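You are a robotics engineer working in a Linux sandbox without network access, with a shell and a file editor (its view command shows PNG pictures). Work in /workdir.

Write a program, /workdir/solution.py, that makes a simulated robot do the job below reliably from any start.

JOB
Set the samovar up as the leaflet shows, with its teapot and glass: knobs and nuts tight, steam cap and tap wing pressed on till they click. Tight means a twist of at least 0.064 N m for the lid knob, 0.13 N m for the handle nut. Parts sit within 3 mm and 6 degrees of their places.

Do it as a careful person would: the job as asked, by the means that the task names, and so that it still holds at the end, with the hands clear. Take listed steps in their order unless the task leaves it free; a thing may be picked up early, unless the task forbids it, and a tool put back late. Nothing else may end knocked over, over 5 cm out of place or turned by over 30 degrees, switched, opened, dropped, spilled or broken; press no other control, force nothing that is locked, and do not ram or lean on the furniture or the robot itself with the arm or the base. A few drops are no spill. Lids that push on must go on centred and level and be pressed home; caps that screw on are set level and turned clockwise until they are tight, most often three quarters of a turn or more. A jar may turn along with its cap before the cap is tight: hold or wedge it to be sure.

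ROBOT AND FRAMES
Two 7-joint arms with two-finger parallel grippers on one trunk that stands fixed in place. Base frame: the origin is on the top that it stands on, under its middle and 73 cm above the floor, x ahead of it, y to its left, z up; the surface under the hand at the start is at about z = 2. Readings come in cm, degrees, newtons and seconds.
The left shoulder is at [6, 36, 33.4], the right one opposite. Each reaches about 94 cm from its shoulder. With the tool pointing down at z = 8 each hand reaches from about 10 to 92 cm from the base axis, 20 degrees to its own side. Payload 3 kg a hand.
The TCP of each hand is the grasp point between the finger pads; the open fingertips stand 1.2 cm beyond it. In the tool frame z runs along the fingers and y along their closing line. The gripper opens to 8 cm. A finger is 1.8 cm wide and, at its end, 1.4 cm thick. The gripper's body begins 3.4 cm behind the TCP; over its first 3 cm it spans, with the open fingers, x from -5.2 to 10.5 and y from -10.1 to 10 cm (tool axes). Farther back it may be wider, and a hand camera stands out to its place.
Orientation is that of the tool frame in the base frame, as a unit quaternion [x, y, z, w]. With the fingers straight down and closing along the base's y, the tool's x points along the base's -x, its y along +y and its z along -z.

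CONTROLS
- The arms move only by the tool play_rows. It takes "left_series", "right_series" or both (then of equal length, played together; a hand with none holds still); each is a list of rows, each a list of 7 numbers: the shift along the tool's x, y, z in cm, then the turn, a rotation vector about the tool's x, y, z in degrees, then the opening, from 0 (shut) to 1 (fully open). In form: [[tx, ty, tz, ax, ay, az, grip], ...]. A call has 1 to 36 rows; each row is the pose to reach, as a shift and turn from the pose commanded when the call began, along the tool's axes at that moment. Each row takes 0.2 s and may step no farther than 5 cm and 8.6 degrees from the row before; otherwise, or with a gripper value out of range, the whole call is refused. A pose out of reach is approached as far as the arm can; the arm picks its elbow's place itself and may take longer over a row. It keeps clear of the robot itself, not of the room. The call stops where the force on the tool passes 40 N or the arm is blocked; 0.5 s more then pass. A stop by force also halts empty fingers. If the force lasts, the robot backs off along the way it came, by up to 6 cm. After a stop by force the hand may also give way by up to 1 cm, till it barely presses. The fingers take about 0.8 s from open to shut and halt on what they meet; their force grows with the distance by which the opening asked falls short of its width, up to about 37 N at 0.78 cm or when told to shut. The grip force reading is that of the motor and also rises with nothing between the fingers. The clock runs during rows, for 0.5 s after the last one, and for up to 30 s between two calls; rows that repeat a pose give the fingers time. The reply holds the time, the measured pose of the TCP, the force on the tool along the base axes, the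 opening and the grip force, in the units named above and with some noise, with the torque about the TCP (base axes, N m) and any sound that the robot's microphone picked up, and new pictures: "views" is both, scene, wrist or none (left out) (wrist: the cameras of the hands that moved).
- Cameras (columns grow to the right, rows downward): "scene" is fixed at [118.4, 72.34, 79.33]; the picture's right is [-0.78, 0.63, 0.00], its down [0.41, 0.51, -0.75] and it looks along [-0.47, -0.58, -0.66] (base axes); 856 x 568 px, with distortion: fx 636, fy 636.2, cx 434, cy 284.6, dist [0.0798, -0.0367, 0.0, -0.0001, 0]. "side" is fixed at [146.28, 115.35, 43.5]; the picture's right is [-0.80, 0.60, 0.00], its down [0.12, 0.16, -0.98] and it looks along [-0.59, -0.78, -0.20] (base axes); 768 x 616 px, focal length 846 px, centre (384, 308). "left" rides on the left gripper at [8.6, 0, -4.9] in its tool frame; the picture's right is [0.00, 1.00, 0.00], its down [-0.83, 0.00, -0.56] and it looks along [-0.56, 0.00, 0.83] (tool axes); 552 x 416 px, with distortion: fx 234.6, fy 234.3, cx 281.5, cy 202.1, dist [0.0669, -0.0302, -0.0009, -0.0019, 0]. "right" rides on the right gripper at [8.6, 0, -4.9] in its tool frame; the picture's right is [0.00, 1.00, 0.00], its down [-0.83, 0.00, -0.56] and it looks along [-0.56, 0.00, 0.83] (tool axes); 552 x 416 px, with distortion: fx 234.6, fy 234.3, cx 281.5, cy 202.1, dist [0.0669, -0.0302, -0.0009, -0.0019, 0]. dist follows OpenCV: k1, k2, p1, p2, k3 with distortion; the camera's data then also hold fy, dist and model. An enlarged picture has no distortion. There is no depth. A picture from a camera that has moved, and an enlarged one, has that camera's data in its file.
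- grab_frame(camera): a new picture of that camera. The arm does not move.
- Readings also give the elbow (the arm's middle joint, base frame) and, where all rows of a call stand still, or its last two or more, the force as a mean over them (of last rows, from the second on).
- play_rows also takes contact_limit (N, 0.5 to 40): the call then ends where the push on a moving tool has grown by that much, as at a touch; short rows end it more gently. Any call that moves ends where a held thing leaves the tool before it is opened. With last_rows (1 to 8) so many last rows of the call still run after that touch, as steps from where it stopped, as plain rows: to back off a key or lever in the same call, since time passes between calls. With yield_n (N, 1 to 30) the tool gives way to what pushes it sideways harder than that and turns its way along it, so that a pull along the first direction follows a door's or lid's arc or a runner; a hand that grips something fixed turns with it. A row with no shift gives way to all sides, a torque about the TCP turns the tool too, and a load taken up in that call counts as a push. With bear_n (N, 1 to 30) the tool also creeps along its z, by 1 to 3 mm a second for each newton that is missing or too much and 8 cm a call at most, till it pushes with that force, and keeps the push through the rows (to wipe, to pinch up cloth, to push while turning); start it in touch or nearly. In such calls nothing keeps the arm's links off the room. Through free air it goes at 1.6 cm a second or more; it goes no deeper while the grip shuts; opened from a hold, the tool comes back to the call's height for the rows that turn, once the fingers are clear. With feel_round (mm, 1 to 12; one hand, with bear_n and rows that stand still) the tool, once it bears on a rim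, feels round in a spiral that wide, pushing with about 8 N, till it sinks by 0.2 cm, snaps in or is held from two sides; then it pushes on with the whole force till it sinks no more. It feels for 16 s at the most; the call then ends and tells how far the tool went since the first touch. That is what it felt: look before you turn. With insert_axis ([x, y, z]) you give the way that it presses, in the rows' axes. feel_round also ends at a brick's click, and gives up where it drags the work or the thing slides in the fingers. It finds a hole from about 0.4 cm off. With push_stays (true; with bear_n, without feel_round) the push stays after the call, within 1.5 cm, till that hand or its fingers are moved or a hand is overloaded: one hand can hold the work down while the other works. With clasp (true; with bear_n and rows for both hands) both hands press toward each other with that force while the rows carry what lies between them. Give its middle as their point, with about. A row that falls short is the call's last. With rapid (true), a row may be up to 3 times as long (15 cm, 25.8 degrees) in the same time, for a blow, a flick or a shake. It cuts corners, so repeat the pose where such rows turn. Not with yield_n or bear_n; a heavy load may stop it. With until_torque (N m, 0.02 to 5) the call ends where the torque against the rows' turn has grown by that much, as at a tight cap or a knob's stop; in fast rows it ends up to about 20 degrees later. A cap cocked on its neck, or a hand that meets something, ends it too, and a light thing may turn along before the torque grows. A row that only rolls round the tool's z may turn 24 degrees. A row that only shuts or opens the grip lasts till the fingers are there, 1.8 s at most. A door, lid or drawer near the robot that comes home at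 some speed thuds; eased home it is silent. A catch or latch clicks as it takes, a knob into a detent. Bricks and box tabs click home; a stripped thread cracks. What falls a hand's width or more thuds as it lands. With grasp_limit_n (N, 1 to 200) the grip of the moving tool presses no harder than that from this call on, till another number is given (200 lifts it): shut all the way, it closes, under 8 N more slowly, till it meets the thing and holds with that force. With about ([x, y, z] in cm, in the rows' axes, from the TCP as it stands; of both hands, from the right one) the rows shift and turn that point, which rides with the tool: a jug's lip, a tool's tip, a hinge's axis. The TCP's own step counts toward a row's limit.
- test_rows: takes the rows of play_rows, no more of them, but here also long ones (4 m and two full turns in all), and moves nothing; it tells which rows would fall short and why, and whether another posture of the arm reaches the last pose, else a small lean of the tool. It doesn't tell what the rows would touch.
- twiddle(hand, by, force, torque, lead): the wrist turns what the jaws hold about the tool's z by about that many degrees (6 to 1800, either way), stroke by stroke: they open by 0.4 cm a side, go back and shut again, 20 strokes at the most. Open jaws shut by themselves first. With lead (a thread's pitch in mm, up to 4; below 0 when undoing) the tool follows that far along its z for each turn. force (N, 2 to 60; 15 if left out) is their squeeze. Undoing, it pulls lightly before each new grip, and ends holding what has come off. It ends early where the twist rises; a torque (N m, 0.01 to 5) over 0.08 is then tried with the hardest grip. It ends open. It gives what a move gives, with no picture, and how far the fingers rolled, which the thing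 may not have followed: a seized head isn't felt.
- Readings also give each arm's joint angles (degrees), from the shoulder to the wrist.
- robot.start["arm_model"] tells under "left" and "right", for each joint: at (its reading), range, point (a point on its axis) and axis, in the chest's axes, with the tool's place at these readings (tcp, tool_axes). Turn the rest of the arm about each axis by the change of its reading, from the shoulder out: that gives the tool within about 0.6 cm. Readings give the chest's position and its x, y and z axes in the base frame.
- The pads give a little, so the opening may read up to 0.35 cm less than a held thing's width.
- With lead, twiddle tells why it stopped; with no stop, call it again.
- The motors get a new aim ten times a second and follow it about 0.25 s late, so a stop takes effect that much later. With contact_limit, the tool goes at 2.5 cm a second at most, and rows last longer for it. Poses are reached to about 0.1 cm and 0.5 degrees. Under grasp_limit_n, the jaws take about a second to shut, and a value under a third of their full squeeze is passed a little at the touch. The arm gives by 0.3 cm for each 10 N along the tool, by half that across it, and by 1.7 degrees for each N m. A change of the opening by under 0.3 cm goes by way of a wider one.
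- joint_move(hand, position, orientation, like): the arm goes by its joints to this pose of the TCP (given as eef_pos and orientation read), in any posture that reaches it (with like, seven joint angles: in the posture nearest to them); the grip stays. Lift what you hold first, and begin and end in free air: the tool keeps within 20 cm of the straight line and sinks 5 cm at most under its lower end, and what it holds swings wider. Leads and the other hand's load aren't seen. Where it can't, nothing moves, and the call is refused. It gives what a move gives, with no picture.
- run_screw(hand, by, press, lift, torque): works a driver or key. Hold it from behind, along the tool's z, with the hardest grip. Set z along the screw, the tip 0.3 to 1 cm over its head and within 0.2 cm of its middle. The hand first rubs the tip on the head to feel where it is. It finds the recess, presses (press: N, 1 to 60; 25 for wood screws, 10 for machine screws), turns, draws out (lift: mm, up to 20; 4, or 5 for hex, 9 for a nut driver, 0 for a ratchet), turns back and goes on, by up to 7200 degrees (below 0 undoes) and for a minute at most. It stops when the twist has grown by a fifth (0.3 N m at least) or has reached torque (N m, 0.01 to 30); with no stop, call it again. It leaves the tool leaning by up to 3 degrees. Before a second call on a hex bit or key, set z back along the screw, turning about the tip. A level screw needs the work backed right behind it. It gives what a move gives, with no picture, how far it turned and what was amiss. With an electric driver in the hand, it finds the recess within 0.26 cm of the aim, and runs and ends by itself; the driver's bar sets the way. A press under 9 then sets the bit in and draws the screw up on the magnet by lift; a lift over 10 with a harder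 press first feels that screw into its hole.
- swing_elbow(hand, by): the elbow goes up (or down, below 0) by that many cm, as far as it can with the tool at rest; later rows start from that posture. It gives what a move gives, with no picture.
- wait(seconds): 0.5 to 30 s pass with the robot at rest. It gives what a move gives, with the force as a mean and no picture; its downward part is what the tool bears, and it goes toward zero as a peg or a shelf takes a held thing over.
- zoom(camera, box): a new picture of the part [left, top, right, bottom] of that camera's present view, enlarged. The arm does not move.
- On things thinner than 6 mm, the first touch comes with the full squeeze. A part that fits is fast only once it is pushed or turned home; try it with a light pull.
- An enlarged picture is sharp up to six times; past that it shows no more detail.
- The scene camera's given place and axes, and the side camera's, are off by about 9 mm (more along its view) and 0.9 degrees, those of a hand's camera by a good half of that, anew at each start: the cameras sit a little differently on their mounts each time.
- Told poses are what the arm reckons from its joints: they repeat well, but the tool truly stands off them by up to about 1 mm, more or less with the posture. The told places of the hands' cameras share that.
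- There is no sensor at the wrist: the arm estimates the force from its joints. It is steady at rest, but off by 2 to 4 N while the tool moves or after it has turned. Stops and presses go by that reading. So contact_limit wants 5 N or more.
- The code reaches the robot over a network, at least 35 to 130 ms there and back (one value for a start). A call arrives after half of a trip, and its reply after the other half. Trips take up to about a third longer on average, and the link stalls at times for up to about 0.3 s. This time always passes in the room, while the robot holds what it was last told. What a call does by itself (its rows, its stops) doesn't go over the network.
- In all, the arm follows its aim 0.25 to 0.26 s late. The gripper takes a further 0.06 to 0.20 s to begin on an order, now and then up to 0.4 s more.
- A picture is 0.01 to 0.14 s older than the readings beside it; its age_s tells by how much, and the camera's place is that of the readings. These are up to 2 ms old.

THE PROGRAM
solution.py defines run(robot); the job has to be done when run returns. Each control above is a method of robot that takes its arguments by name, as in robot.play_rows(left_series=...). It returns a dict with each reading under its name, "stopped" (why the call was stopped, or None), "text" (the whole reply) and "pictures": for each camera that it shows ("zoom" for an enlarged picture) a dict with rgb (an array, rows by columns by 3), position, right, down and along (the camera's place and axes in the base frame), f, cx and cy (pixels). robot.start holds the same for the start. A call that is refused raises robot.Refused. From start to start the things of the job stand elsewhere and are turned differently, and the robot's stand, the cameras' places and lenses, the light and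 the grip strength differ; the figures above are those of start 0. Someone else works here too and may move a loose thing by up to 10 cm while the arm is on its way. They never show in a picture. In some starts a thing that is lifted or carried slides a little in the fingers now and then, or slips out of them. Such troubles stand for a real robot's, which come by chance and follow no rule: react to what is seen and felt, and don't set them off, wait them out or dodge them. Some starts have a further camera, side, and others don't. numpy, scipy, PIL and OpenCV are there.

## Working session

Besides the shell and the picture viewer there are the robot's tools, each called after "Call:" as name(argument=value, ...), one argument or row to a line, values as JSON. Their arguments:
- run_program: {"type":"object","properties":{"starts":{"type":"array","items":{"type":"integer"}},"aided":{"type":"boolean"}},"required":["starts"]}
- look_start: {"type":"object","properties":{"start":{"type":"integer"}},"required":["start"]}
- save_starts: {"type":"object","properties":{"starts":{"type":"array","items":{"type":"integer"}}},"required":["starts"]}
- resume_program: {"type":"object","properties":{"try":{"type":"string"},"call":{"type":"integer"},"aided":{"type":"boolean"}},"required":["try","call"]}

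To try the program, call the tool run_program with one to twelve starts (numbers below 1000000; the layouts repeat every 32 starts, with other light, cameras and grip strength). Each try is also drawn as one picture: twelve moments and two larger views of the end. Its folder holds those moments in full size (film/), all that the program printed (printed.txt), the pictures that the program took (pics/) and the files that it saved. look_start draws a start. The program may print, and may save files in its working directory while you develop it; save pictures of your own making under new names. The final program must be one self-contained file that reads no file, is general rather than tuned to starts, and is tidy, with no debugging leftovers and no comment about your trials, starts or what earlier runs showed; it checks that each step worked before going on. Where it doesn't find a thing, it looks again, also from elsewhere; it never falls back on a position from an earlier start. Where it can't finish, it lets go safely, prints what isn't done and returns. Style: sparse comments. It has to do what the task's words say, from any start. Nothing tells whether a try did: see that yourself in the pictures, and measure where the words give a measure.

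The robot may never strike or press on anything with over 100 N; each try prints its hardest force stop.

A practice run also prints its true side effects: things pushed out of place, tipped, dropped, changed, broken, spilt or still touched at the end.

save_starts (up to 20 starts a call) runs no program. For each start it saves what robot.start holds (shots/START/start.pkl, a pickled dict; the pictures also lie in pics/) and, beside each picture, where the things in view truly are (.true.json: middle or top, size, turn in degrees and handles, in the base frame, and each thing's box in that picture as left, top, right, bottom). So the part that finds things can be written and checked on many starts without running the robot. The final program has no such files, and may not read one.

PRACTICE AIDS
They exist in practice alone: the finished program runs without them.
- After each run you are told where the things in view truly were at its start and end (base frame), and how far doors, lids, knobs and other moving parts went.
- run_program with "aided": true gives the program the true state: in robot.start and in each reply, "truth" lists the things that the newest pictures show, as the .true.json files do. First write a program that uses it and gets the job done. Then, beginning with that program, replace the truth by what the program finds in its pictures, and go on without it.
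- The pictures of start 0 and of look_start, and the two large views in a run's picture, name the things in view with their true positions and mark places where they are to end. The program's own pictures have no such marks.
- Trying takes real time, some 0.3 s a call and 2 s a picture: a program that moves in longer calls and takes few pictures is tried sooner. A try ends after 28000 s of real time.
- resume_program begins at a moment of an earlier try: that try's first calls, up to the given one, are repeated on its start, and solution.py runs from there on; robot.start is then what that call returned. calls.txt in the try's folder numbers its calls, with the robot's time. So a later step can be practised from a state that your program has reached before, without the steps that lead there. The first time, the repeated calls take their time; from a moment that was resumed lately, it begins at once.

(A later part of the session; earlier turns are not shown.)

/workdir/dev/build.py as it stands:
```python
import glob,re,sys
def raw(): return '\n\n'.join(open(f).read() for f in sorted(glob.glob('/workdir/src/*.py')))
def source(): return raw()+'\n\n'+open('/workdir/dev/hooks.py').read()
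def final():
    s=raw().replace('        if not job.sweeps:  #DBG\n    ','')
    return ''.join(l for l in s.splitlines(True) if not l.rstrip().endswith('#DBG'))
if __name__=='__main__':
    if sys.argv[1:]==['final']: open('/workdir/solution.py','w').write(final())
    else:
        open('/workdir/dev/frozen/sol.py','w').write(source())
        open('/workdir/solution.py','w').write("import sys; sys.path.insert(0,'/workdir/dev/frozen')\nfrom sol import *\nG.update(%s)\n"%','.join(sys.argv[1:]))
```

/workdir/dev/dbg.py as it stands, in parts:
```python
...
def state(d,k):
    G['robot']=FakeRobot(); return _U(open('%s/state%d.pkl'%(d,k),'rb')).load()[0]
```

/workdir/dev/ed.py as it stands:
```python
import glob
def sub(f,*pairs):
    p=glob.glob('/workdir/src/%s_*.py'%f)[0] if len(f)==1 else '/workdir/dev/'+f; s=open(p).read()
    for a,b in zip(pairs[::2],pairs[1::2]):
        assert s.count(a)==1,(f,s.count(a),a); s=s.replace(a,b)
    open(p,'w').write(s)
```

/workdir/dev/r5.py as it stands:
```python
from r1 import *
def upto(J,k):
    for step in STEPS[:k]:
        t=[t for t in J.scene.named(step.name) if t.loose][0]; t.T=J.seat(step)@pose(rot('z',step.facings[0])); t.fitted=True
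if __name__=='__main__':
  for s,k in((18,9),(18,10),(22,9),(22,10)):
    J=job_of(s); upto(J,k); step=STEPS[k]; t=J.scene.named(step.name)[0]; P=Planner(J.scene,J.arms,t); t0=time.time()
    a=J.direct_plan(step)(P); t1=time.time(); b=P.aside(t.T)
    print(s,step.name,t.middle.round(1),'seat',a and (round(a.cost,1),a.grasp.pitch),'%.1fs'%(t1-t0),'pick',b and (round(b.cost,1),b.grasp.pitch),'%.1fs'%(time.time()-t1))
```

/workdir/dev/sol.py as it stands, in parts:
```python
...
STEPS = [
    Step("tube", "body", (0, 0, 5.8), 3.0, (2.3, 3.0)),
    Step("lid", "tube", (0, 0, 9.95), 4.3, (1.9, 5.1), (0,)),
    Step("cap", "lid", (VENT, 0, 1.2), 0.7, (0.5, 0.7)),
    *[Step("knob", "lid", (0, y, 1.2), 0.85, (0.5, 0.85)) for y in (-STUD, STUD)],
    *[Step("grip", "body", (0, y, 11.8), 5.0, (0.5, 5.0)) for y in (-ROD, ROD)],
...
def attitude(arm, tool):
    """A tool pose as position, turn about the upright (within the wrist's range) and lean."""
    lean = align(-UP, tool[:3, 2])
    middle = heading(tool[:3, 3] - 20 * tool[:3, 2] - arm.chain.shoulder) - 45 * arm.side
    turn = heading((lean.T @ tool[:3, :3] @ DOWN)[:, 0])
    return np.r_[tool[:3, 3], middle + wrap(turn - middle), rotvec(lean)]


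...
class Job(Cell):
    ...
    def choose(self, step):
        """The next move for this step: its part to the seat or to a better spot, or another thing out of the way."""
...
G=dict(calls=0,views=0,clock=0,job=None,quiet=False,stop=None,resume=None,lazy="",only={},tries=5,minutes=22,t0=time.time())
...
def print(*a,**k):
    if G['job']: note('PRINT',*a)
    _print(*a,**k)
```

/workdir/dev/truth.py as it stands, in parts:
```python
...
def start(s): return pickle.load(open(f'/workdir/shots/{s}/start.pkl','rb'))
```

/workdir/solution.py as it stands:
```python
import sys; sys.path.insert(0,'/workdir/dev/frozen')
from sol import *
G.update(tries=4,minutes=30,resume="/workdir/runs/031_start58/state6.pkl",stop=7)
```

```bash
cd /workdir/dev; python - <<'EOF'
from ed import sub
sub('build.py',"def source(): return raw()+","def source(): return raw().replace('= Job(robot), list','= robot.start[\"clock\"] or Job(robot), list')+")
EOF
python - <<'EOF'
from r5 import *
J=state('/workdir/runs/031_start58',6); t0=time.time(); p=J.choose(STEPS[6]); print(p.thing.name,p.cost,p.arm.hand,p.grasp.pitch,p.grasp.width,p.grasp.rough,attitude(p.arm,p.thing.T@p.grasp.tool),time.time()-t0)
EOF
python build.py tries=4 minutes=30 'resume="/workdir/runs/031_start58/state6.pkl"' stop=7
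```

```text
grip 7.208974052177295 right 42 4.127751904528907 True [ 74.19    3.725   4.403 -72.     39.944  12.979   0.   ] 15.800233840942383
```

Call:
resume_program(
  try="031_start58",
  call=392,
)

```text
start 58: the program ran to its end; ended at 775 s after 73 calls; force stops 0; side effects: none; picture: runs/033_start58/film.png
truly, at the start (base frame, cm): samovar body middle [67.0, 5.3, 10.4], turned 90.0 degrees; fire tube middle [67.2, -30.0, 10.3], turned 170.0 degrees; samovar lid middle [52.8, -13.8, 3.9], turned 96.0 degrees; handle grip middle [72.3, -33.1, 4.8], turned -85.0 degrees; handle grip middle [64.1, -24.2, 4.8], turned 156.0 degrees; samovar crown middle [67.0, 23.2, 4.6], turned -31.0 degrees; tap spindle middle [77.2, 49.3, 4.1], turned -170.0 degrees; small teapot middle [61.1, 39.3, 6.3], turned -180.0 degrees; tea strainer middle [85.4, 7.5, 4.2], turned -166.0 degrees; small teapot lid middle [84.4, 21.9, 3.6], turned -75.0 degrees; glass holder middle [69.6, 52.4, 3.8], turned -48.0 degrees; waisted tea glass middle [75.5, 37.3, 6.4], turned 117.0 degrees; lid knob middle [60.5, -33.3, 4.0], turned -68.0 degrees; handle nut middle [87.5, -37.6, 2.9], turned -82.0 degrees; lid knob middle [64.4, -9.4, 3.2], turned -66.0 degrees; handle nut middle [86.9, -4.2, 2.9], turned -24.0 degrees
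truly, at the end (base frame, cm): samovar body middle [67.0, 5.3, 10.4], turned 90.0 degrees; fire tube middle [62.1, 5.3, 15.3], turned 170.0 degrees; samovar lid middle [62.0, 5.3, 19.2], turned 91.0 degrees; handle grip middle [62.0, -4.9, 15.8], turned -54.0 degrees; handle grip middle [62.1, 15.5, 15.8], turned 82.0 degrees; samovar crown middle [67.0, 23.2, 4.6], turned -31.0 degrees; tap spindle middle [77.2, 49.3, 4.1], turned -170.0 degrees; small teapot middle [61.1, 39.3, 6.3], turned -180.0 degrees; tea strainer middle [85.4, 7.5, 4.2], turned -166.0 degrees; small teapot lid middle [84.4, 21.9, 3.6], turned -75.0 degrees; glass holder middle [69.6, 52.4, 3.8], turned -48.0 degrees; waisted tea glass middle [75.5, 37.3, 6.4], turned 117.0 degrees; lid knob middle [62.0, 0.7, 20.2], turned -66.0 degrees; handle nut middle [87.5, -37.6, 2.9], turned -82.0 degrees; lid knob middle [61.9, 9.9, 20.2], turned -75.0 degrees; handle nut middle [86.9, -4.2, 2.9], turned -24.0 degrees
the grip is not where it was; looking again
Stopped: debug limit. Not done: grip, nut, nut, spindle, wing, crown, teapot, strainer, potlid, holder, glass.
```

```bash
cd /workdir; cut -c1-200 runs/033_start58/log.txt | head -40
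```

```text
393|627 ==== STEP 6 grip
393|627 PLAN grip stage [66.58 -21.55 3.98] t90 right cost 7.21 pitch 42 w 4.13 yaw -72 -27 cpu 14
399|652 measure grip [0.05 -0.02 -0.04 0.25 0.06 -0.00] at [73.11 2.44 3.77] tilt 90.11 sup [0.77 0.75] [194, 193, 194] v0,1
402|659 took [0.01 0.07 -0.01 -0.05 -0.38 0.00] gap -2.03 f [0.40 -0.40 0.20]
406|670 lower [0.04 -0.25 -0.03 -0.25 -0.10 -0.12] f [1.10 1.60 0.80] gap 2.04 True
407|671 lower [0.02 -0.22 -0.03 -0.16 -0.01 0.02] f [0.70 -0.10 5.50] gap 2.04 False
409|674 PLAN grip stage [63.79 -19.63 6.87] t174 right cost 7.36 pitch -45 w 2.34 yaw -72 180 cpu 17
413|680 measure grip [0.04 -0.05 0.08 -0.26 0.14 0.00] at [66.76 -21.44 3.97] tilt 90.29 sup [0.12 0.10] [0, 0, 0] v2,3
413|680 PRINT the grip is not where it was; looking again
423|700 SCENE grip 104 (65,-19) t90 LACKS [] cpu 19.62
423|700 PLAN grip stage [64.21 -19.63 2.89] t5 right cost 6.57 pitch -45 w 2.34 yaw -27 180 cpu 21
427|708 measure grip [-0.02 -0.00 -0.00 -0.10 0.57 -0.00] at [63.50 -18.31 3.99] tilt 90.51 sup [0.64 0.44] [136, 129, 136] v8,9
430|713 took [-0.01 -0.03 0.02 0.26 -0.20 0.16] gap -0.30 f [-0.90 -0.50 -1.60]
437|728 lower [-0.05 0.03 0.03 0.03 -0.08 -0.21] f [-1.60 -0.40 3.00] gap 2.02 False
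439|731 PLAN grip seat right cost 0.90 pitch 0 w 2.34 yaw 89 59 cpu 23
445|740 measure grip [-0.12 0.03 0.06 -0.00 -0.00 0.00] at [64.18 -19.60 2.86] tilt 0.21 sup [0.67 0.78] [264, 265, 264] v10,11
448|745 took [0.03 0.01 -0.02 0.24 0.08 0.42] gap -0.30 f [0.60 2.00 2.10]
453|753 mate body [0.02 0.01 0.03] -0.10 sup 0.63 v12,13
454|753 hold -0.01 [-0.01 0.01 -0.02 0.26 -0.17 0.00] gap 2.04 sup 0.76 v14
457|763 lower [-0.03 0.01 0.09 -0.09 -0.06 0.09] f [1.80 -0.10 2.70] gap 2.04 True
462|768 measure grip [0.02 0.01 0.09 0.00 0.00 0.00] at [62.05 15.58 13.89] tilt 0.19 sup [0.75 0.77] [262, 261, 262] v15,16
462|768 VERIFY grip [0.03 0.09 0.00]
462|768 PRINT Stopped: debug limit. Not done: grip, nut, nut, spindle, wing, crown, teapot, strainer, potlid, holder, glass.
465|775 END cpu 25.07
```

```bash
cd /workdir/dev; python build.py tries=4 minutes=30 'resume="/workdir/runs/031_start63/state3.pkl"' stop=4 slack=0.1
```

```text
(no output)
```

Call:
resume_program(
  try="031_start63",
  call=147,
)

```text
start 63: the program crashed; ended at 294 s after 46 calls; force stops 0; side effects: none; picture: runs/034_start63/film.png
truly, at the start (base frame, cm): samovar body middle [61.8, 4.1, 10.4], turned -89.0 degrees; fire tube middle [76.1, -28.5, 10.3], turned 41.0 degrees; samovar lid middle [53.0, -27.2, 4.1], turned 113.0 degrees; handle grip middle [67.3, -23.6, 4.8], turned -165.0 degrees; handle grip middle [82.8, -8.9, 4.0], turned 131.0 degrees; samovar crown middle [52.3, 28.3, 4.5], turned 93.0 degrees; tap spindle middle [68.3, 52.8, 4.1], turned 126.0 degrees; small teapot middle [61.1, 39.3, 6.3], turned -180.0 degrees; tea strainer middle [82.7, 11.6, 4.2], turned 89.0 degrees; small teapot lid middle [76.6, 30.6, 4.4], turned 20.0 degrees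; glass holder middle [87.1, 35.5, 4.2], turned 100.0 degrees; waisted tea glass middle [82.9, 19.4, 5.6], turned 130.0 degrees; lid knob middle [63.7, -30.9, 4.0], turned 23.0 degrees; handle nut middle [69.4, -39.1, 2.9], turned -168.0 degrees; lid knob middle [88.5, -25.9, 3.2], turned -69.0 degrees; handle nut middle [83.8, -29.4, 3.7], turned -115.0 degrees
truly, at the end (base frame, cm): samovar body middle [61.8, 4.1, 10.4], turned -89.0 degrees; fire tube middle [66.8, 4.1, 15.3], turned 42.0 degrees; samovar lid middle [66.9, 4.1, 19.2], turned -89.0 degrees; handle grip middle [67.3, -23.6, 4.8], turned -165.0 degrees; handle grip middle [82.8, -8.9, 4.0], turned 131.0 degrees; samovar crown middle [52.3, 28.3, 4.5], turned 93.0 degrees; tap spindle middle [68.3, 52.8, 4.1], turned 126.0 degrees; small teapot middle [61.1, 39.3, 6.3], turned -180.0 degrees; tea strainer middle [82.7, 11.6, 4.2], turned 89.0 degrees; small teapot lid middle [76.6, 30.6, 4.4], turned 20.0 degrees; glass holder middle [87.1, 35.5, 4.2], turned 100.0 degrees; waisted tea glass middle [82.9, 19.4, 5.6], turned 130.0 degrees; lid knob middle [66.8, 8.7, 20.2], turned 38.0 degrees; handle nut middle [69.4, -39.1, 2.9], turned -168.0 degrees; lid knob middle [88.5, -25.9, 3.2], turned -69.0 degrees; handle nut middle [83.8, -29.4, 3.7], turned -115.0 degrees
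stop
```

```bash
cd /workdir; cut -c1-200 runs/034_start63/log.txt | head -40
```

```text
148|189 ==== STEP 3 knob
148|189 PLAN knob seat right cost 2.59 pitch 0 w 1.90 yaw 99 110 cpu 1
154|198 measure knob [-0.09 0.06 0.05 0.00 -0.00 0.00] at [63.76 -30.79 2.85] tilt 0.44 sup [0.69 0.70] [224, 224, 0] v0,1
157|203 took [-0.02 0.04 -0.04 -0.09 0.07 0.18] gap -0.12 f [0.30 -0.20 0.40]
162|211 mate lid [0.02 -0.05 0.12] -0.22 sup 0.68 v2,3
163|211 hold 0.02 [-0.03 -0.00 -0.06 0.04 -0.61 -0.00] gap 1.78 sup 0.72 v4
166|216 lower [-0.02 -0.04 0.61 -0.27 -0.16 0.15] f [-1.00 -0.20 0.10] gap 1.78 True
167|217 lower [0.01 -0.03 0.61 0.13 -0.08 0.15] f [-0.20 0.30 0.90] gap 1.78 True
168|223   ! play_rows [66.70 9.03 21.70] the right tool went since the first touch: [-0.06, 0.19, -0.02] stopped in row 2 (right hand): it sank and bears again, or is held from two sides; the commande
169|224 lower [0.00 -0.00 0.56 0.13 -0.08 -0.17] f [-0.40 -0.40 0.60] gap 1.78 True
171|226 hooked lid 0.20 0.59 v5
171|226 lift stop 1.82 [0.30 0.00 -2.40]
172|229 lower [0.02 -0.01 0.71 -0.32 0.00 0.00] f [0.60 -0.10 -1.30] gap 1.78 True
173|230 lower [0.01 -0.00 0.71 -0.32 0.00 0.00] f [-0.40 -0.60 -0.30] gap 1.78 True
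186|286   ! twiddle [66.71 8.84 22.18] None the twist at the wrist rose to the torque asked for 38.0
186|286 tighten -25.00 65.00 1078.00 the twist at the wrist rose to the torque asked for 2 [-0.30 0.00 0.00]
192|292 measure knob [0.02 -0.10 0.15 0.00 0.00 -0.00] at [66.78 8.77 19.10] tilt 0.66 sup [0.72 0.79] [254, 254, 22] v6,7
192|292 mate lid [0.08 -0.10 0.05] -0.00 sup 0.68 v6,7
192|292 VERIFY knob [0.02 0.15 0.00]
193|293 ==== STEP 4 knob
```

```bash
cd /workdir/dev; python - <<'EOF'
from ed import sub
sub('k','''        slack = G.get("slack", slack)  #DBG
''','')
EOF
python build.py tries=12 minutes=70
```

```text
(no output)
```

Call:
run_program(
  starts=[54,47,34,50,64,40],
)

```text
start 54: the program ran to its end; ended at 1403 s after 769 calls; force stops 0; side effects: none; picture: runs/035_start54/film.png
truly, at the start (base frame, cm): samovar body middle [68.4, 6.4, 10.4], turned 84.0 degrees; fire tube middle [68.4, -33.1, 10.3], turned 105.0 degrees; samovar lid middle [52.4, -21.9, 4.1], turned -80.0 degrees; handle grip middle [65.2, -10.2, 4.0], turned -45.0 degrees; handle grip middle [59.2, -9.1, 4.0], turned 145.0 degrees; samovar crown middle [53.1, 29.6, 4.4], turned -74.0 degrees; tap spindle middle [85.9, 5.3, 4.1], turned -104.0 degrees; small teapot middle [62.5, 39.1, 6.3], turned 178.0 degrees; tea strainer middle [67.4, 23.9, 5.0], turned -2.0 degrees; small teapot lid middle [74.8, 33.9, 4.4], turned -92.0 degrees; glass holder middle [69.2, 56.2, 3.8], turned 23.0 degrees; waisted tea glass middle [85.1, 41.5, 6.4], turned -178.0 degrees; lid knob middle [87.6, -14.1, 2.9], turned -86.0 degrees; handle nut middle [61.8, -32.3, 3.7], turned -107.0 degrees; lid knob middle [75.5, -37.2, 3.2], turned 175.0 degrees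; handle nut middle [72.8, -10.0, 2.9], turned 178.0 degrees
truly, at the end (base frame, cm): samovar body middle [66.1, 7.5, 10.4], turned 91.0 degrees; fire tube middle [61.1, 7.5, 15.3], turned 116.0 degrees; samovar lid middle [61.2, 7.5, 19.2], turned 93.0 degrees; handle grip middle [61.3, -2.8, 15.8], turned -26.0 degrees; handle grip middle [60.8, 17.6, 15.8], turned -86.0 degrees; samovar crown middle [61.1, 7.4, 23.3], turned -73.0 degrees; tap spindle middle [71.1, 7.5, 11.8], turned 177.0 degrees; small teapot middle [61.1, 7.3, 28.1], turned 90.0 degrees; tea strainer middle [61.0, 7.4, 29.8], turned 1.0 degrees; small teapot lid middle [60.9, 7.3, 32.9], turned -91.0 degrees; glass holder middle [74.9, 14.5, 4.4], turned 91.0 degrees; waisted tea glass middle [74.9, 13.5, 6.7], turned 122.0 degrees; lid knob middle [60.9, 12.0, 20.2], turned 107.0 degrees; handle nut middle [61.3, -2.8, 18.7], turned -105.0 degrees; lid knob middle [61.4, 2.9, 20.2], turned -172.0 degrees; handle nut middle [60.9, 17.6, 18.7], turned 175.0 degrees
the holder slipped out of the fingers; looking again

start 47: the program ran to its end; ended at 1697 s after 906 calls; force stops 0; side effects: none; picture: runs/035_start47/film.png
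truly, at the start (base frame, cm): samovar body middle [66.0, -3.7, 10.4], turned 87.0 degrees; fire tube middle [69.2, -26.1, 10.3], turned -64.0 degrees; samovar lid middle [52.0, -32.0, 4.0], turned -125.0 degrees; handle grip middle [84.9, -10.1, 4.0], turned -95.0 degrees; handle grip middle [76.4, -36.2, 4.8], turned -93.0 degrees; samovar crown middle [52.8, 19.0, 4.6], turned -84.0 degrees; tap spindle middle [83.6, 27.4, 4.9], turned -145.0 degrees; small teapot middle [57.0, 28.6, 6.3], turned 8.0 degrees; tea strainer middle [87.1, 18.5, 4.6], turned -14.0 degrees; small teapot lid middle [78.9, 42.1, 3.6], turned -114.0 degrees; glass holder middle [88.8, 6.5, 3.8], turned 155.0 degrees; waisted tea glass middle [73.5, 8.7, 4.2], turned -8.0 degrees; lid knob middle [74.4, -18.4, 3.2], turned -74.0 degrees; handle nut middle [79.3, -45.6, 2.9], turned -13.0 degrees; lid knob middle [82.2, -29.8, 4.0], turned -74.0 degrees; handle nut middle [66.2, -18.8, 2.9], turned 175.0 degrees
truly, at the end (base frame, cm): samovar body middle [66.0, -3.8, 10.4], turned 87.0 degrees; fire tube middle [61.0, -3.5, 15.3], turned -64.0 degrees; samovar lid middle [61.1, -3.5, 19.2], turned 88.0 degrees; handle grip middle [61.5, 6.7, 15.8], turned 124.0 degrees; handle grip middle [60.5, -13.7, 15.8], turned 124.0 degrees; samovar crown middle [61.1, -3.6, 23.3], turned -86.0 degrees; tap spindle middle [71.0, -4.0, 11.8], turned 142.0 degrees; small teapot middle [61.1, -3.5, 28.1], turned 91.0 degrees; tea strainer middle [61.2, -3.6, 29.8], turned -31.0 degrees; small teapot lid middle [61.3, -3.7, 32.9], turned -121.0 degrees; glass holder middle [75.3, 2.6, 4.4], turned 87.0 degrees; waisted tea glass middle [75.3, 1.6, 6.7], turned 7.0 degrees; lid knob middle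 [60.9, -8.1, 20.2], turned -56.0 degrees; handle nut middle [61.5, 6.7, 18.7], turned 160.0 degrees; lid knob middle [61.2, 1.1, 20.2], turned -56.0 degrees; handle nut middle [60.5, -13.7, 18.7], turned 176.0 degrees
the knob is not where it was; looking again
the grip slipped out of the fingers; looking again
the grip is not where it was; looking again
the potlid has shifted in the fingers; looking again
the glass is not where it was; looking again

start 34: the program ran to its end; ended at 827 s after 475 calls; force stops 0; side effects: none; picture: runs/035_start34/film.png
truly, at the start (base frame, cm): samovar body middle [60.5, -6.0, 10.4], turned 101.0 degrees; fire tube middle [68.7, -38.0, 10.3], turned -94.0 degrees; samovar lid middle [57.1, -39.6, 4.2], turned -86.0 degrees; handle grip middle [83.0, -31.2, 4.8], turned 163.0 degrees; handle grip middle [80.7, -4.9, 4.0], turned 154.0 degrees; samovar crown middle [52.0, 14.9, 4.4], turned -17.0 degrees; tap spindle middle [89.6, 29.9, 4.1], turned 179.0 degrees; small teapot middle [58.8, 27.9, 6.3], turned 177.0 degrees; tea strainer middle [60.4, 16.4, 5.0], turned 94.0 degrees; small teapot lid middle [82.3, 15.2, 4.4], turned -169.0 degrees; glass holder middle [73.1, 27.6, 4.6], turned 24.0 degrees; waisted tea glass middle [71.5, 41.5, 5.6], turned -10.0 degrees; lid knob middle [52.4, -25.3, 2.9], turned -84.0 degrees; handle nut middle [85.4, -49.3, 2.9], turned 120.0 degrees; lid knob middle [72.8, -32.5, 4.0], turned 71.0 degrees; handle nut middle [85.2, 3.4, 2.9], turned 124.0 degrees
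truly, at the end (base frame, cm): samovar body middle [60.5, -6.0, 10.4], turned 101.0 degrees; fire tube middle [55.6, -6.9, 15.3], turned -94.0 degrees; samovar lid middle [55.6, -7.0, 19.2], turned 105.0 degrees; handle grip middle [83.0, -31.2, 4.8], turned 163.0 degrees; handle grip middle [80.7, -4.9, 4.0], turned 154.0 degrees; samovar crown middle [52.0, 14.9, 4.4], turned -17.0 degrees; tap spindle middle [89.6, 29.9, 4.1], turned 179.0 degrees; small teapot middle [58.8, 27.9, 6.3], turned 177.0 degrees; tea strainer middle [60.4, 16.4, 5.0], turned 94.0 degrees; small teapot lid middle [82.3, 15.2, 4.4], turned -169.0 degrees; glass holder middle [73.1, 27.6, 4.6], turned 24.0 degrees; waisted tea glass middle [71.5, 41.5, 5.6], turned -10.0 degrees; lid knob middle [54.5, -2.6, 20.2], turned -78.0 degrees; handle nut middle [85.4, -49.3, 2.9], turned 120.0 degrees; lid knob middle [56.8, -11.5, 20.2], turned -154.0 degrees; handle nut middle [85.2, 3.4, 2.9], turned 124.0 degrees
the knob slipped out of the fingers; looking again
the knob is not where it was; looking again
the knob is not where it was; looking again
the knob is caught; looking again
the knob is caught; looking again
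Stopped: debug limit. Not done: knob, grip, grip, nut, nut, spindle, wing, crown, teapot, strainer, potlid, holder, glass.

start 50: the program ran to its end; ended at 1444 s after 775 calls; force stops 0; side effects: none; picture: runs/035_start50/film.png
truly, at the start (base frame, cm): samovar body middle [64.8, 4.2, 10.4], turned 80.0 degrees; fire tube middle [65.6, -33.8, 10.3], turned 88.0 degrees; samovar lid middle [61.1, -21.6, 4.2], turned 89.0 degrees; handle grip middle [70.0, -11.6, 4.0], turned -92.0 degrees; handle grip middle [47.5, -20.2, 4.0], turned 6.0 degrees; samovar crown middle [61.7, 27.3, 4.7], turned 1.0 degrees; tap spindle middle [85.7, 17.8, 4.1], turned 71.0 degrees; small teapot middle [58.6, 40.7, 6.3], turned -1.0 degrees; tea strainer middle [48.5, 23.4, 4.2], turned 73.0 degrees; small teapot lid middle [71.0, 47.8, 3.6], turned -106.0 degrees; glass holder middle [83.7, 31.6, 4.6], turned 67.0 degrees; waisted tea glass middle [74.3, 21.6, 5.6], turned -95.0 degrees; lid knob middle [73.7, -33.4, 4.0], turned -39.0 degrees; handle nut middle [83.3, 10.7, 2.9], turned 88.0 degrees; lid knob middle [59.5, -30.3, 4.0], turned 127.0 degrees; handle nut middle [88.3, 9.1, 2.9], turned 156.0 degrees
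truly, at the end (base frame, cm): samovar body middle [64.8, 4.2, 10.4], turned 80.0 degrees; fire tube middle [59.9, 5.1, 15.3], turned 88.0 degrees; samovar lid middle [59.9, 5.0, 19.2], turned 83.0 degrees; handle grip middle [61.6, 15.1, 15.8], turned 108.0 degrees; handle grip middle [58.0, -5.0, 15.8], turned -23.0 degrees; samovar crown middle [59.9, 5.1, 23.3], turned -6.0 degrees; tap spindle middle [69.7, 3.3, 11.8], turned -49.0 degrees; small teapot middle [59.9, 5.0, 28.1], turned 80.0 degrees; tea strainer middle [60.0, 5.1, 29.8], turned 73.0 degrees; small teapot lid middle [60.0, 5.1, 32.9], turned -105.0 degrees; glass holder middle [74.8, 9.3, 4.4], turned 79.0 degrees; waisted tea glass middle [74.6, 8.3, 6.7], turned -31.0 degrees; lid knob middle [60.4, 9.6, 20.2], turned -107.0 degrees; handle nut middle [58.1, -5.0, 18.7], turned 67.0 degrees; lid knob middle [59.3, 0.4, 20.2], turned 142.0 degrees; handle nut middle [61.6, 15.1, 18.7], turned -170.0 degrees
the fingers were held up on their way to the spindle; looking again
the crown slipped out of the fingers; looking again
the right arm was held up; looking again

start 64: the program ran to its end; ended at 1208 s after 696 calls; force stops 0; side effects: none; picture: runs/035_start64/film.png
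truly, at the start (base frame, cm): samovar body middle [56.9, 7.1, 10.4], turned 84.0 degrees; fire tube middle [67.2, -39.7, 9.5], turned 12.0 degrees; samovar lid middle [58.8, -25.2, 4.2], turned 107.0 degrees; handle grip middle [73.2, -17.0, 4.8], turned 94.0 degrees; handle grip middle [49.9, -11.7, 4.0], turned -42.0 degrees; samovar crown middle [83.1, 28.4, 4.7], turned -75.0 degrees; tap spindle middle [73.9, 5.6, 4.1], turned 99.0 degrees; small teapot middle [61.9, 43.0, 6.3], turned 2.0 degrees; tea strainer middle [46.7, 30.9, 4.2], turned -178.0 degrees; small teapot lid middle [81.2, 16.9, 3.6], turned -163.0 degrees; glass holder middle [85.7, 41.0, 4.6], turned 4.0 degrees; waisted tea glass middle [73.9, 35.2, 6.4], turned -166.0 degrees; lid knob middle [83.4, -9.5, 3.2], turned -57.0 degrees; handle nut middle [85.9, -38.5, 2.9], turned 165.0 degrees; lid knob middle [82.4, -28.0, 4.0], turned 68.0 degrees; handle nut middle [78.3, -2.3, 2.9], turned -45.0 degrees
truly, at the end (base frame, cm): samovar body middle [56.9, 7.1, 10.4], turned 84.0 degrees; fire tube middle [51.9, 7.6, 15.3], turned 16.0 degrees; samovar lid middle [52.0, 7.6, 19.2], turned 84.0 degrees; handle grip middle [50.8, -2.5, 15.8], turned 56.0 degrees; handle grip middle [53.1, 17.7, 15.8], turned 63.0 degrees; samovar crown middle [52.0, 7.7, 23.3], turned -69.0 degrees; tap spindle middle [61.9, 6.5, 11.8], turned 103.0 degrees; small teapot middle [51.9, 7.6, 28.1], turned 84.0 degrees; tea strainer middle [52.0, 7.6, 29.8], turned 165.0 degrees; small teapot lid middle [52.1, 7.6, 32.9], turned -160.0 degrees; glass holder middle [66.7, 12.9, 4.4], turned 84.0 degrees; waisted tea glass middle [66.7, 11.9, 6.7], turned -171.0 degrees; lid knob middle [52.4, 12.2, 20.2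], turned -104.0 degrees; handle nut middle [53.1, 17.8, 18.7], turned 111.0 degrees; lid knob middle [51.5, 3.0, 20.2], turned 146.0 degrees; handle nut middle [50.8, -2.5, 18.7], turned -26.0 degrees
the knob is not where it was; looking again

start 40: the program ran to its end; ended at 1355 s after 794 calls; force stops 0; side effects: none; picture: runs/035_start40/film.png
truly, at the start (base frame, cm): samovar body middle [70.4, 1.8, 10.4], turned -180.0 degrees; fire tube middle [75.8, -47.4, 9.5], turned -10.0 degrees; samovar lid middle [67.1, -27.5, 4.2], turned -8.0 degrees; handle grip middle [50.5, -12.4, 4.0], turned -26.0 degrees; handle grip middle [58.1, -36.5, 4.8], turned -78.0 degrees; samovar crown middle [49.7, -3.1, 3.9], turned -66.0 degrees; tap spindle middle [86.9, 33.8, 4.1], turned 103.0 degrees; small teapot middle [58.7, 33.4, 6.3], turned 164.0 degrees; tea strainer middle [66.5, 23.3, 5.0], turned -90.0 degrees; small teapot lid middle [73.5, 29.5, 4.4], turned -90.0 degrees; glass holder middle [73.0, 49.4, 3.8], turned -169.0 degrees; waisted tea glass middle [56.8, 20.9, 6.4], turned 169.0 degrees; lid knob middle [72.8, -14.3, 3.2], turned -112.0 degrees; handle nut middle [87.9, -27.2, 2.9], turned -54.0 degrees; lid knob middle [86.3, -12.5, 3.2], turned 57.0 degrees; handle nut middle [82.9, -30.6, 3.7], turned 104.0 degrees
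truly, at the end (base frame, cm): samovar body middle [66.8, 0.2, 10.4], turned -167.0 degrees; fire tube middle [67.9, -4.6, 15.3], turned 33.0 degrees; samovar lid middle [67.9, -4.6, 19.2], turned -164.0 degrees; handle grip middle [77.8, -2.3, 15.8], turned -174.0 degrees; handle grip middle [58.0, -7.0, 15.8], turned -41.0 degrees; samovar crown middle [67.8, -4.6, 23.3], turned -62.0 degrees; tap spindle middle [65.6, 5.1, 11.8], turned -4.0 degrees; small teapot middle [67.9, -4.6, 28.1], turned -167.0 degrees; tea strainer middle [67.9, -4.7, 29.8], turned -87.0 degrees; small teapot lid middle [67.9, -4.7, 32.9], turned -87.0 degrees; glass holder middle [58.1, 7.3, 4.4], turned -167.0 degrees; waisted tea glass middle [59.1, 7.6, 6.7], turned 125.0 degrees; lid knob middle [72.3, -3.3, 20.2], turned -76.0 degrees; handle nut middle [58.0, -7.0, 18.7], turned -68.0 degrees; lid knob middle [63.4, -5.8, 20.2], turned -169.0 degrees; handle nut middle [77.8, -2.3, 18.7], turned 148.0 degrees
the wing slipped out of the fingers; looking again
the glass slipped out of the fingers; looking again
```

```bash
cd /workdir; dev/sm 54 47 34 50 64 40 2>&1 | cut -c1-220 | head -120
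```

```text
--54
69|53 SCENE peg mat 0 (69,-24), cup mat 0 (71,34), body 61 (63,7), lid 96 (53,-22) t7, teapot 84 (62,39), tube 84 (68,-33), potlid 109 (75,34), glass 
187|291 knob stage [66.20 -21.55 3.75] t89 right cost 24.92 pitch -112 w 1.90 yaw 5 180
205|325 knob stage [60.09 -19.64 2.87] t6 right cost 8.89 pitch 60 w 1.90 yaw 0 -45
429|833 body stage [60.49 7.34 2.00] t0 left cost 8.82 pitch -20 w 5.44 yaw -125 -119
440|887 slid [0.29 0.36 -0.30 -0.53 0.27 -0.37] [14.20 -1.50 -1.70] 5.38 expect [60.49 7.34] 0.63
498|941 SURVEY LACKS []
522|991 wing stage [47.00 -7.48 2.00] t0 right cost 10.45 pitch -14 w 3.04 yaw 48 183
707|1299 PRINT the holder slipped out of the fingers; looking again
721|1324 SCENE holder 68 (69,51) LACKS []
769|1403 END
--47
70|55 SCENE peg mat 0 (69,-34), cup mat 0 (69,25), body 64 (61,-3), tube 92 (69,-26), lid 91 (52,-32) t7, teapot 87 (57,29), potlid 109 (79,42), holde
145|200 short [-0.05 0.11 0.79 -0.40 -0.27 0] [27.00 27.60 1.90 94.40 -2.00 58.00 -127.70]
154|212 PRINT the knob is not where it was; looking again
172|244 SCENE knob 59 (76,-29) t89 LACKS []
213|340 knob stage [57.00 -26.74 2.80] t0 right cost 10.65 pitch 60 w 1.90 yaw 1 0
311|529   ! play_rows [72.97 -5.22 21.30] thud  12 (right hand): the held thing left the tool
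311|529 PRINT the grip slipped out of the fingers; looking again
334|575 SCENE grip 96 (84,-7) t89 LACKS []
334|575 grip stage [68.00 -29.61 3.96] t89 right cost 5.63 pitch -28 w 3.49 yaw 78 32
350|604 grip stage [63.00 -28.74 2.80] t0 right cost 5.86 pitch 60 w 2.34 yaw 3 -45
356|612 PRINT the grip is not where it was; looking again
371|636 SCENE grip 73 (66,-30) t90 LACKS []
371|636 grip stage [63.00 -28.54 6.87] t174 right cost 6.59 pitch -45 w 2.34 yaw 33 90
455|822 nut stage [61.90 -33.74 3.73] t90 right cost 24.27 pitch -82 w 1.86 yaw -91 180
474|863 nut stage [65.13 -26.88 2.99] t11 right cost 8.66 pitch 60 w 1.86 yaw 0 -45
710|1319 PRINT the potlid has shifted in the fingers; looking again
731|1360 SCENE  LACKS []
759|1396 holder stage [62.00 23.26 2.80] t0 left cost 12.44 pitch 45 w 4.20 yaw -195 0
808|1500 glass stage [65.60 23.26 5.00] t90 left cost 23.23 pitch 112 w 4.40 yaw 91 0
812|1514 PRINT the glass is not where it was; looking again
833|1550 SCENE  LACKS []
833|1550 glass stage [65.60 23.26 5.00] t90 left cost 23.56 pitch -90 w 3.55 yaw -92 -179
845|1580 replan 0.26
845|1580 glass stage [65.60 23.26 5.00] t90 left cost 23.49 pitch 97 w 3.55 yaw 88 0
860|1619 glass stage [62.00 23.26 2.80] t0 left cost 7.18 pitch 60 w 4.40 yaw 0 44
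906|1696 END
--34
70|53 SCENE peg mat 0 (71,-34), cup mat 0 (69,25), body 58 (56,-7), lid 88 (57,-40), tube 80 (69,-38), teapot 74 (59,28), glass 88 (71,42), potlid 85 
214|331 knob stage [59.25 -30.09 2.95] t11 right cost 10.23 pitch 67 w 1.90 yaw 6 0
240|377   ! play_rows [57.40 -11.14 27.34] thud  12 (right hand): the held thing left the tool
240|377 PRINT the knob slipped out of the fingers; looking again
253|400 SCENE  LACKS []
261|415 PRINT the knob is not where it was; looking again
280|449 SCENE  LACKS []
280|449 knob stage [58.18 -32.09 4.09] t100 right cost 29.14 pitch 150 w 1.90 yaw 156 0
297|492 knob stage [63.09 -29.17 2.87] t5 right cost 10.11 pitch 60 w 1.90 yaw 0 -45
319|531 PRINT the knob is not where it was; looking again
334|557 SCENE knob 72 (65,-30) t90 LACKS []
334|557 knob stage [66.18 -27.26 2.94] t11 right cost 11.10 pitch 67 w 1.90 yaw -48 -45
425|733 knob stage [47.00 -25.09 2.00] t0 right cost 5.95 pitch 0 w 1.90 yaw -59 -45
439|760 PRINT the knob is caught; looking again
462|799 SCENE  LACKS []
462|799 knob stage [47.00 -25.09 2.00] t0 right cost 6.28 pitch 0 w 1.90 yaw -59 45
469|816 PRINT the knob is caught; looking again
469|816 PRINT Stopped: debug limit. Not done: knob, grip, grip, nut, nut, spindle, wing, crown, teapot, strainer, potlid, holder, glass.
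475|826 END
--50
70|55 SCENE peg mat 0 (70,-24), cup mat 0 (69,35), body 60 (60,5), lid 98 (61,-22), teapot 84 (59,41), tube 79 (66,-34), potlid 102 (71,48), glass 94 
93|114 short [0.05 -0.03 0.40 0 0 -0.11] [29.10 26.80 10.10 93.60 -5.70 59.80 60.10]
297|493 nut stage [57.00 -19.06 2.80] t0 left cost 4.77 pitch -15 w 1.86 yaw -69 -135
361|654 nut stage [64.00 -19.06 2.80] t0 left cost 8.56 pitch -30 w 1.86 yaw -49 0
434|837 PRINT the fingers were held up on their way to the spindle; looking again
451|867 SCENE glass 66 (83,8) t88 LACKS []
478|914 glass stage [52.60 -19.06 4.20] t90 left cost 15.54 pitch -90 w 3.55 yaw -20 -180
496|959 wing stage [61.00 -26.06 2.80] t0 left cost 6.62 pitch -28 w 3.10 yaw -72 -72
555|1064 PRINT the crown slipped out of the fingers; looking again
565|1084 SCENE  LACKS []
665|1228 holder stage [62.00 31.94 2.80] t0 left cost 4.78 pitch 0 w 4.20 yaw -92 -90
702|1304 glass stage [48.38 -18.06 2.18] t5 right cost 7.93 pitch 67 w 4.40 yaw 0 0
721|1347 PRINT the right arm was held up; looking again
745|1388 SCENE  LACKS []
775|1443 END
--64
70|51 SCENE peg mat 0 (69,-24), cup mat 0 (70,36), body 70 (52,8), lid 96 (59,-25), tube 87 (67,-40), teapot 83 (62,43), potlid 93 (81,17), holder 88 
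226|342 knob stage [68.00 -4.66 2.00] t0 right cost 5.94 pitch -15 w 1.90 yaw 60 90
249|383 PRINT the knob is not where it was; looking again
262|407 SCENE knob 78 (63,-9) t89 LACKS []
262|407 knob stage [58.18 -18.84 2.95] t11 right cost 10.01 pitch 67 w 1.90 yaw 36 -45
421|739 nut stage [67.00 -15.66 2.80] t0 right cost 3.28 pitch 7 w 1.86 yaw 129 90
633|1094 holder stage [58.00 34.34 2.80] t0 left cost 4.04 pitch 0 w 4.20 yaw -184 -180
696|1207 END
--40
70|52 SCENE peg mat 0 (69,-29), cup mat 0 (69,30), body 45 (70,-3), lid 92 (67,-28), teapot 89 (59,33), tube 89 (76,-47), potlid 113 (73,29), glass 96
153|193 knob stage [66.00 -22.62 2.80] t0 right cost 5.00 pitch -15 w 1.90 yaw 110 135
208|314 knob stage [66.00 -22.62 2.80] t0 right cost 6.01 pitch -30 w 1.90 yaw 69 179
318|522 body stage [67.64 -4.88 2.00] t0 left cost 7.65 pitch 0 w 5.44 yaw -49 -35
330|557 slid [-0.11 0.54 -0.12 -0.40 -0.11 -0.13] [8.00 6.40 -0.30] 5.28 expect [67.64 -4.88] 104.48
393|615 SURVEY LACKS []
439|757 nut stage [67.00 -24.63 2.80] t0 right cost 3.92 pitch -15 w 1.86 yaw 10 0
538|969   ! play_rows [67.32 1.22 26.95] thud  15 (left hand): the held thing left the tool
538|969 PRINT the wing slipped out of the fingers; looking again
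556|997 SCENE wing 80 (68,12) LACKS []
635|1106 short [-0.01 0.03 0.40 -0.35 0.22 0] [30.80 38.10 3.70 59.70 -1.60 82.00 37.30]
717|1218 PRINT the glass slipped out of the fingers; looking again
727|1237 SCENE glass 68 (45,16) t87 LACKS []
727|1237 glass stage [62.60 24.37 5.00] t90 left cost 24.64 pitch -97 w 3.55 yaw -119 -179
742|1272 glass stage [61.00 24.37 2.80] t0 left cost 7.42 pitch -52 w 4.40 yaw -183 -135
794|1355 END
```

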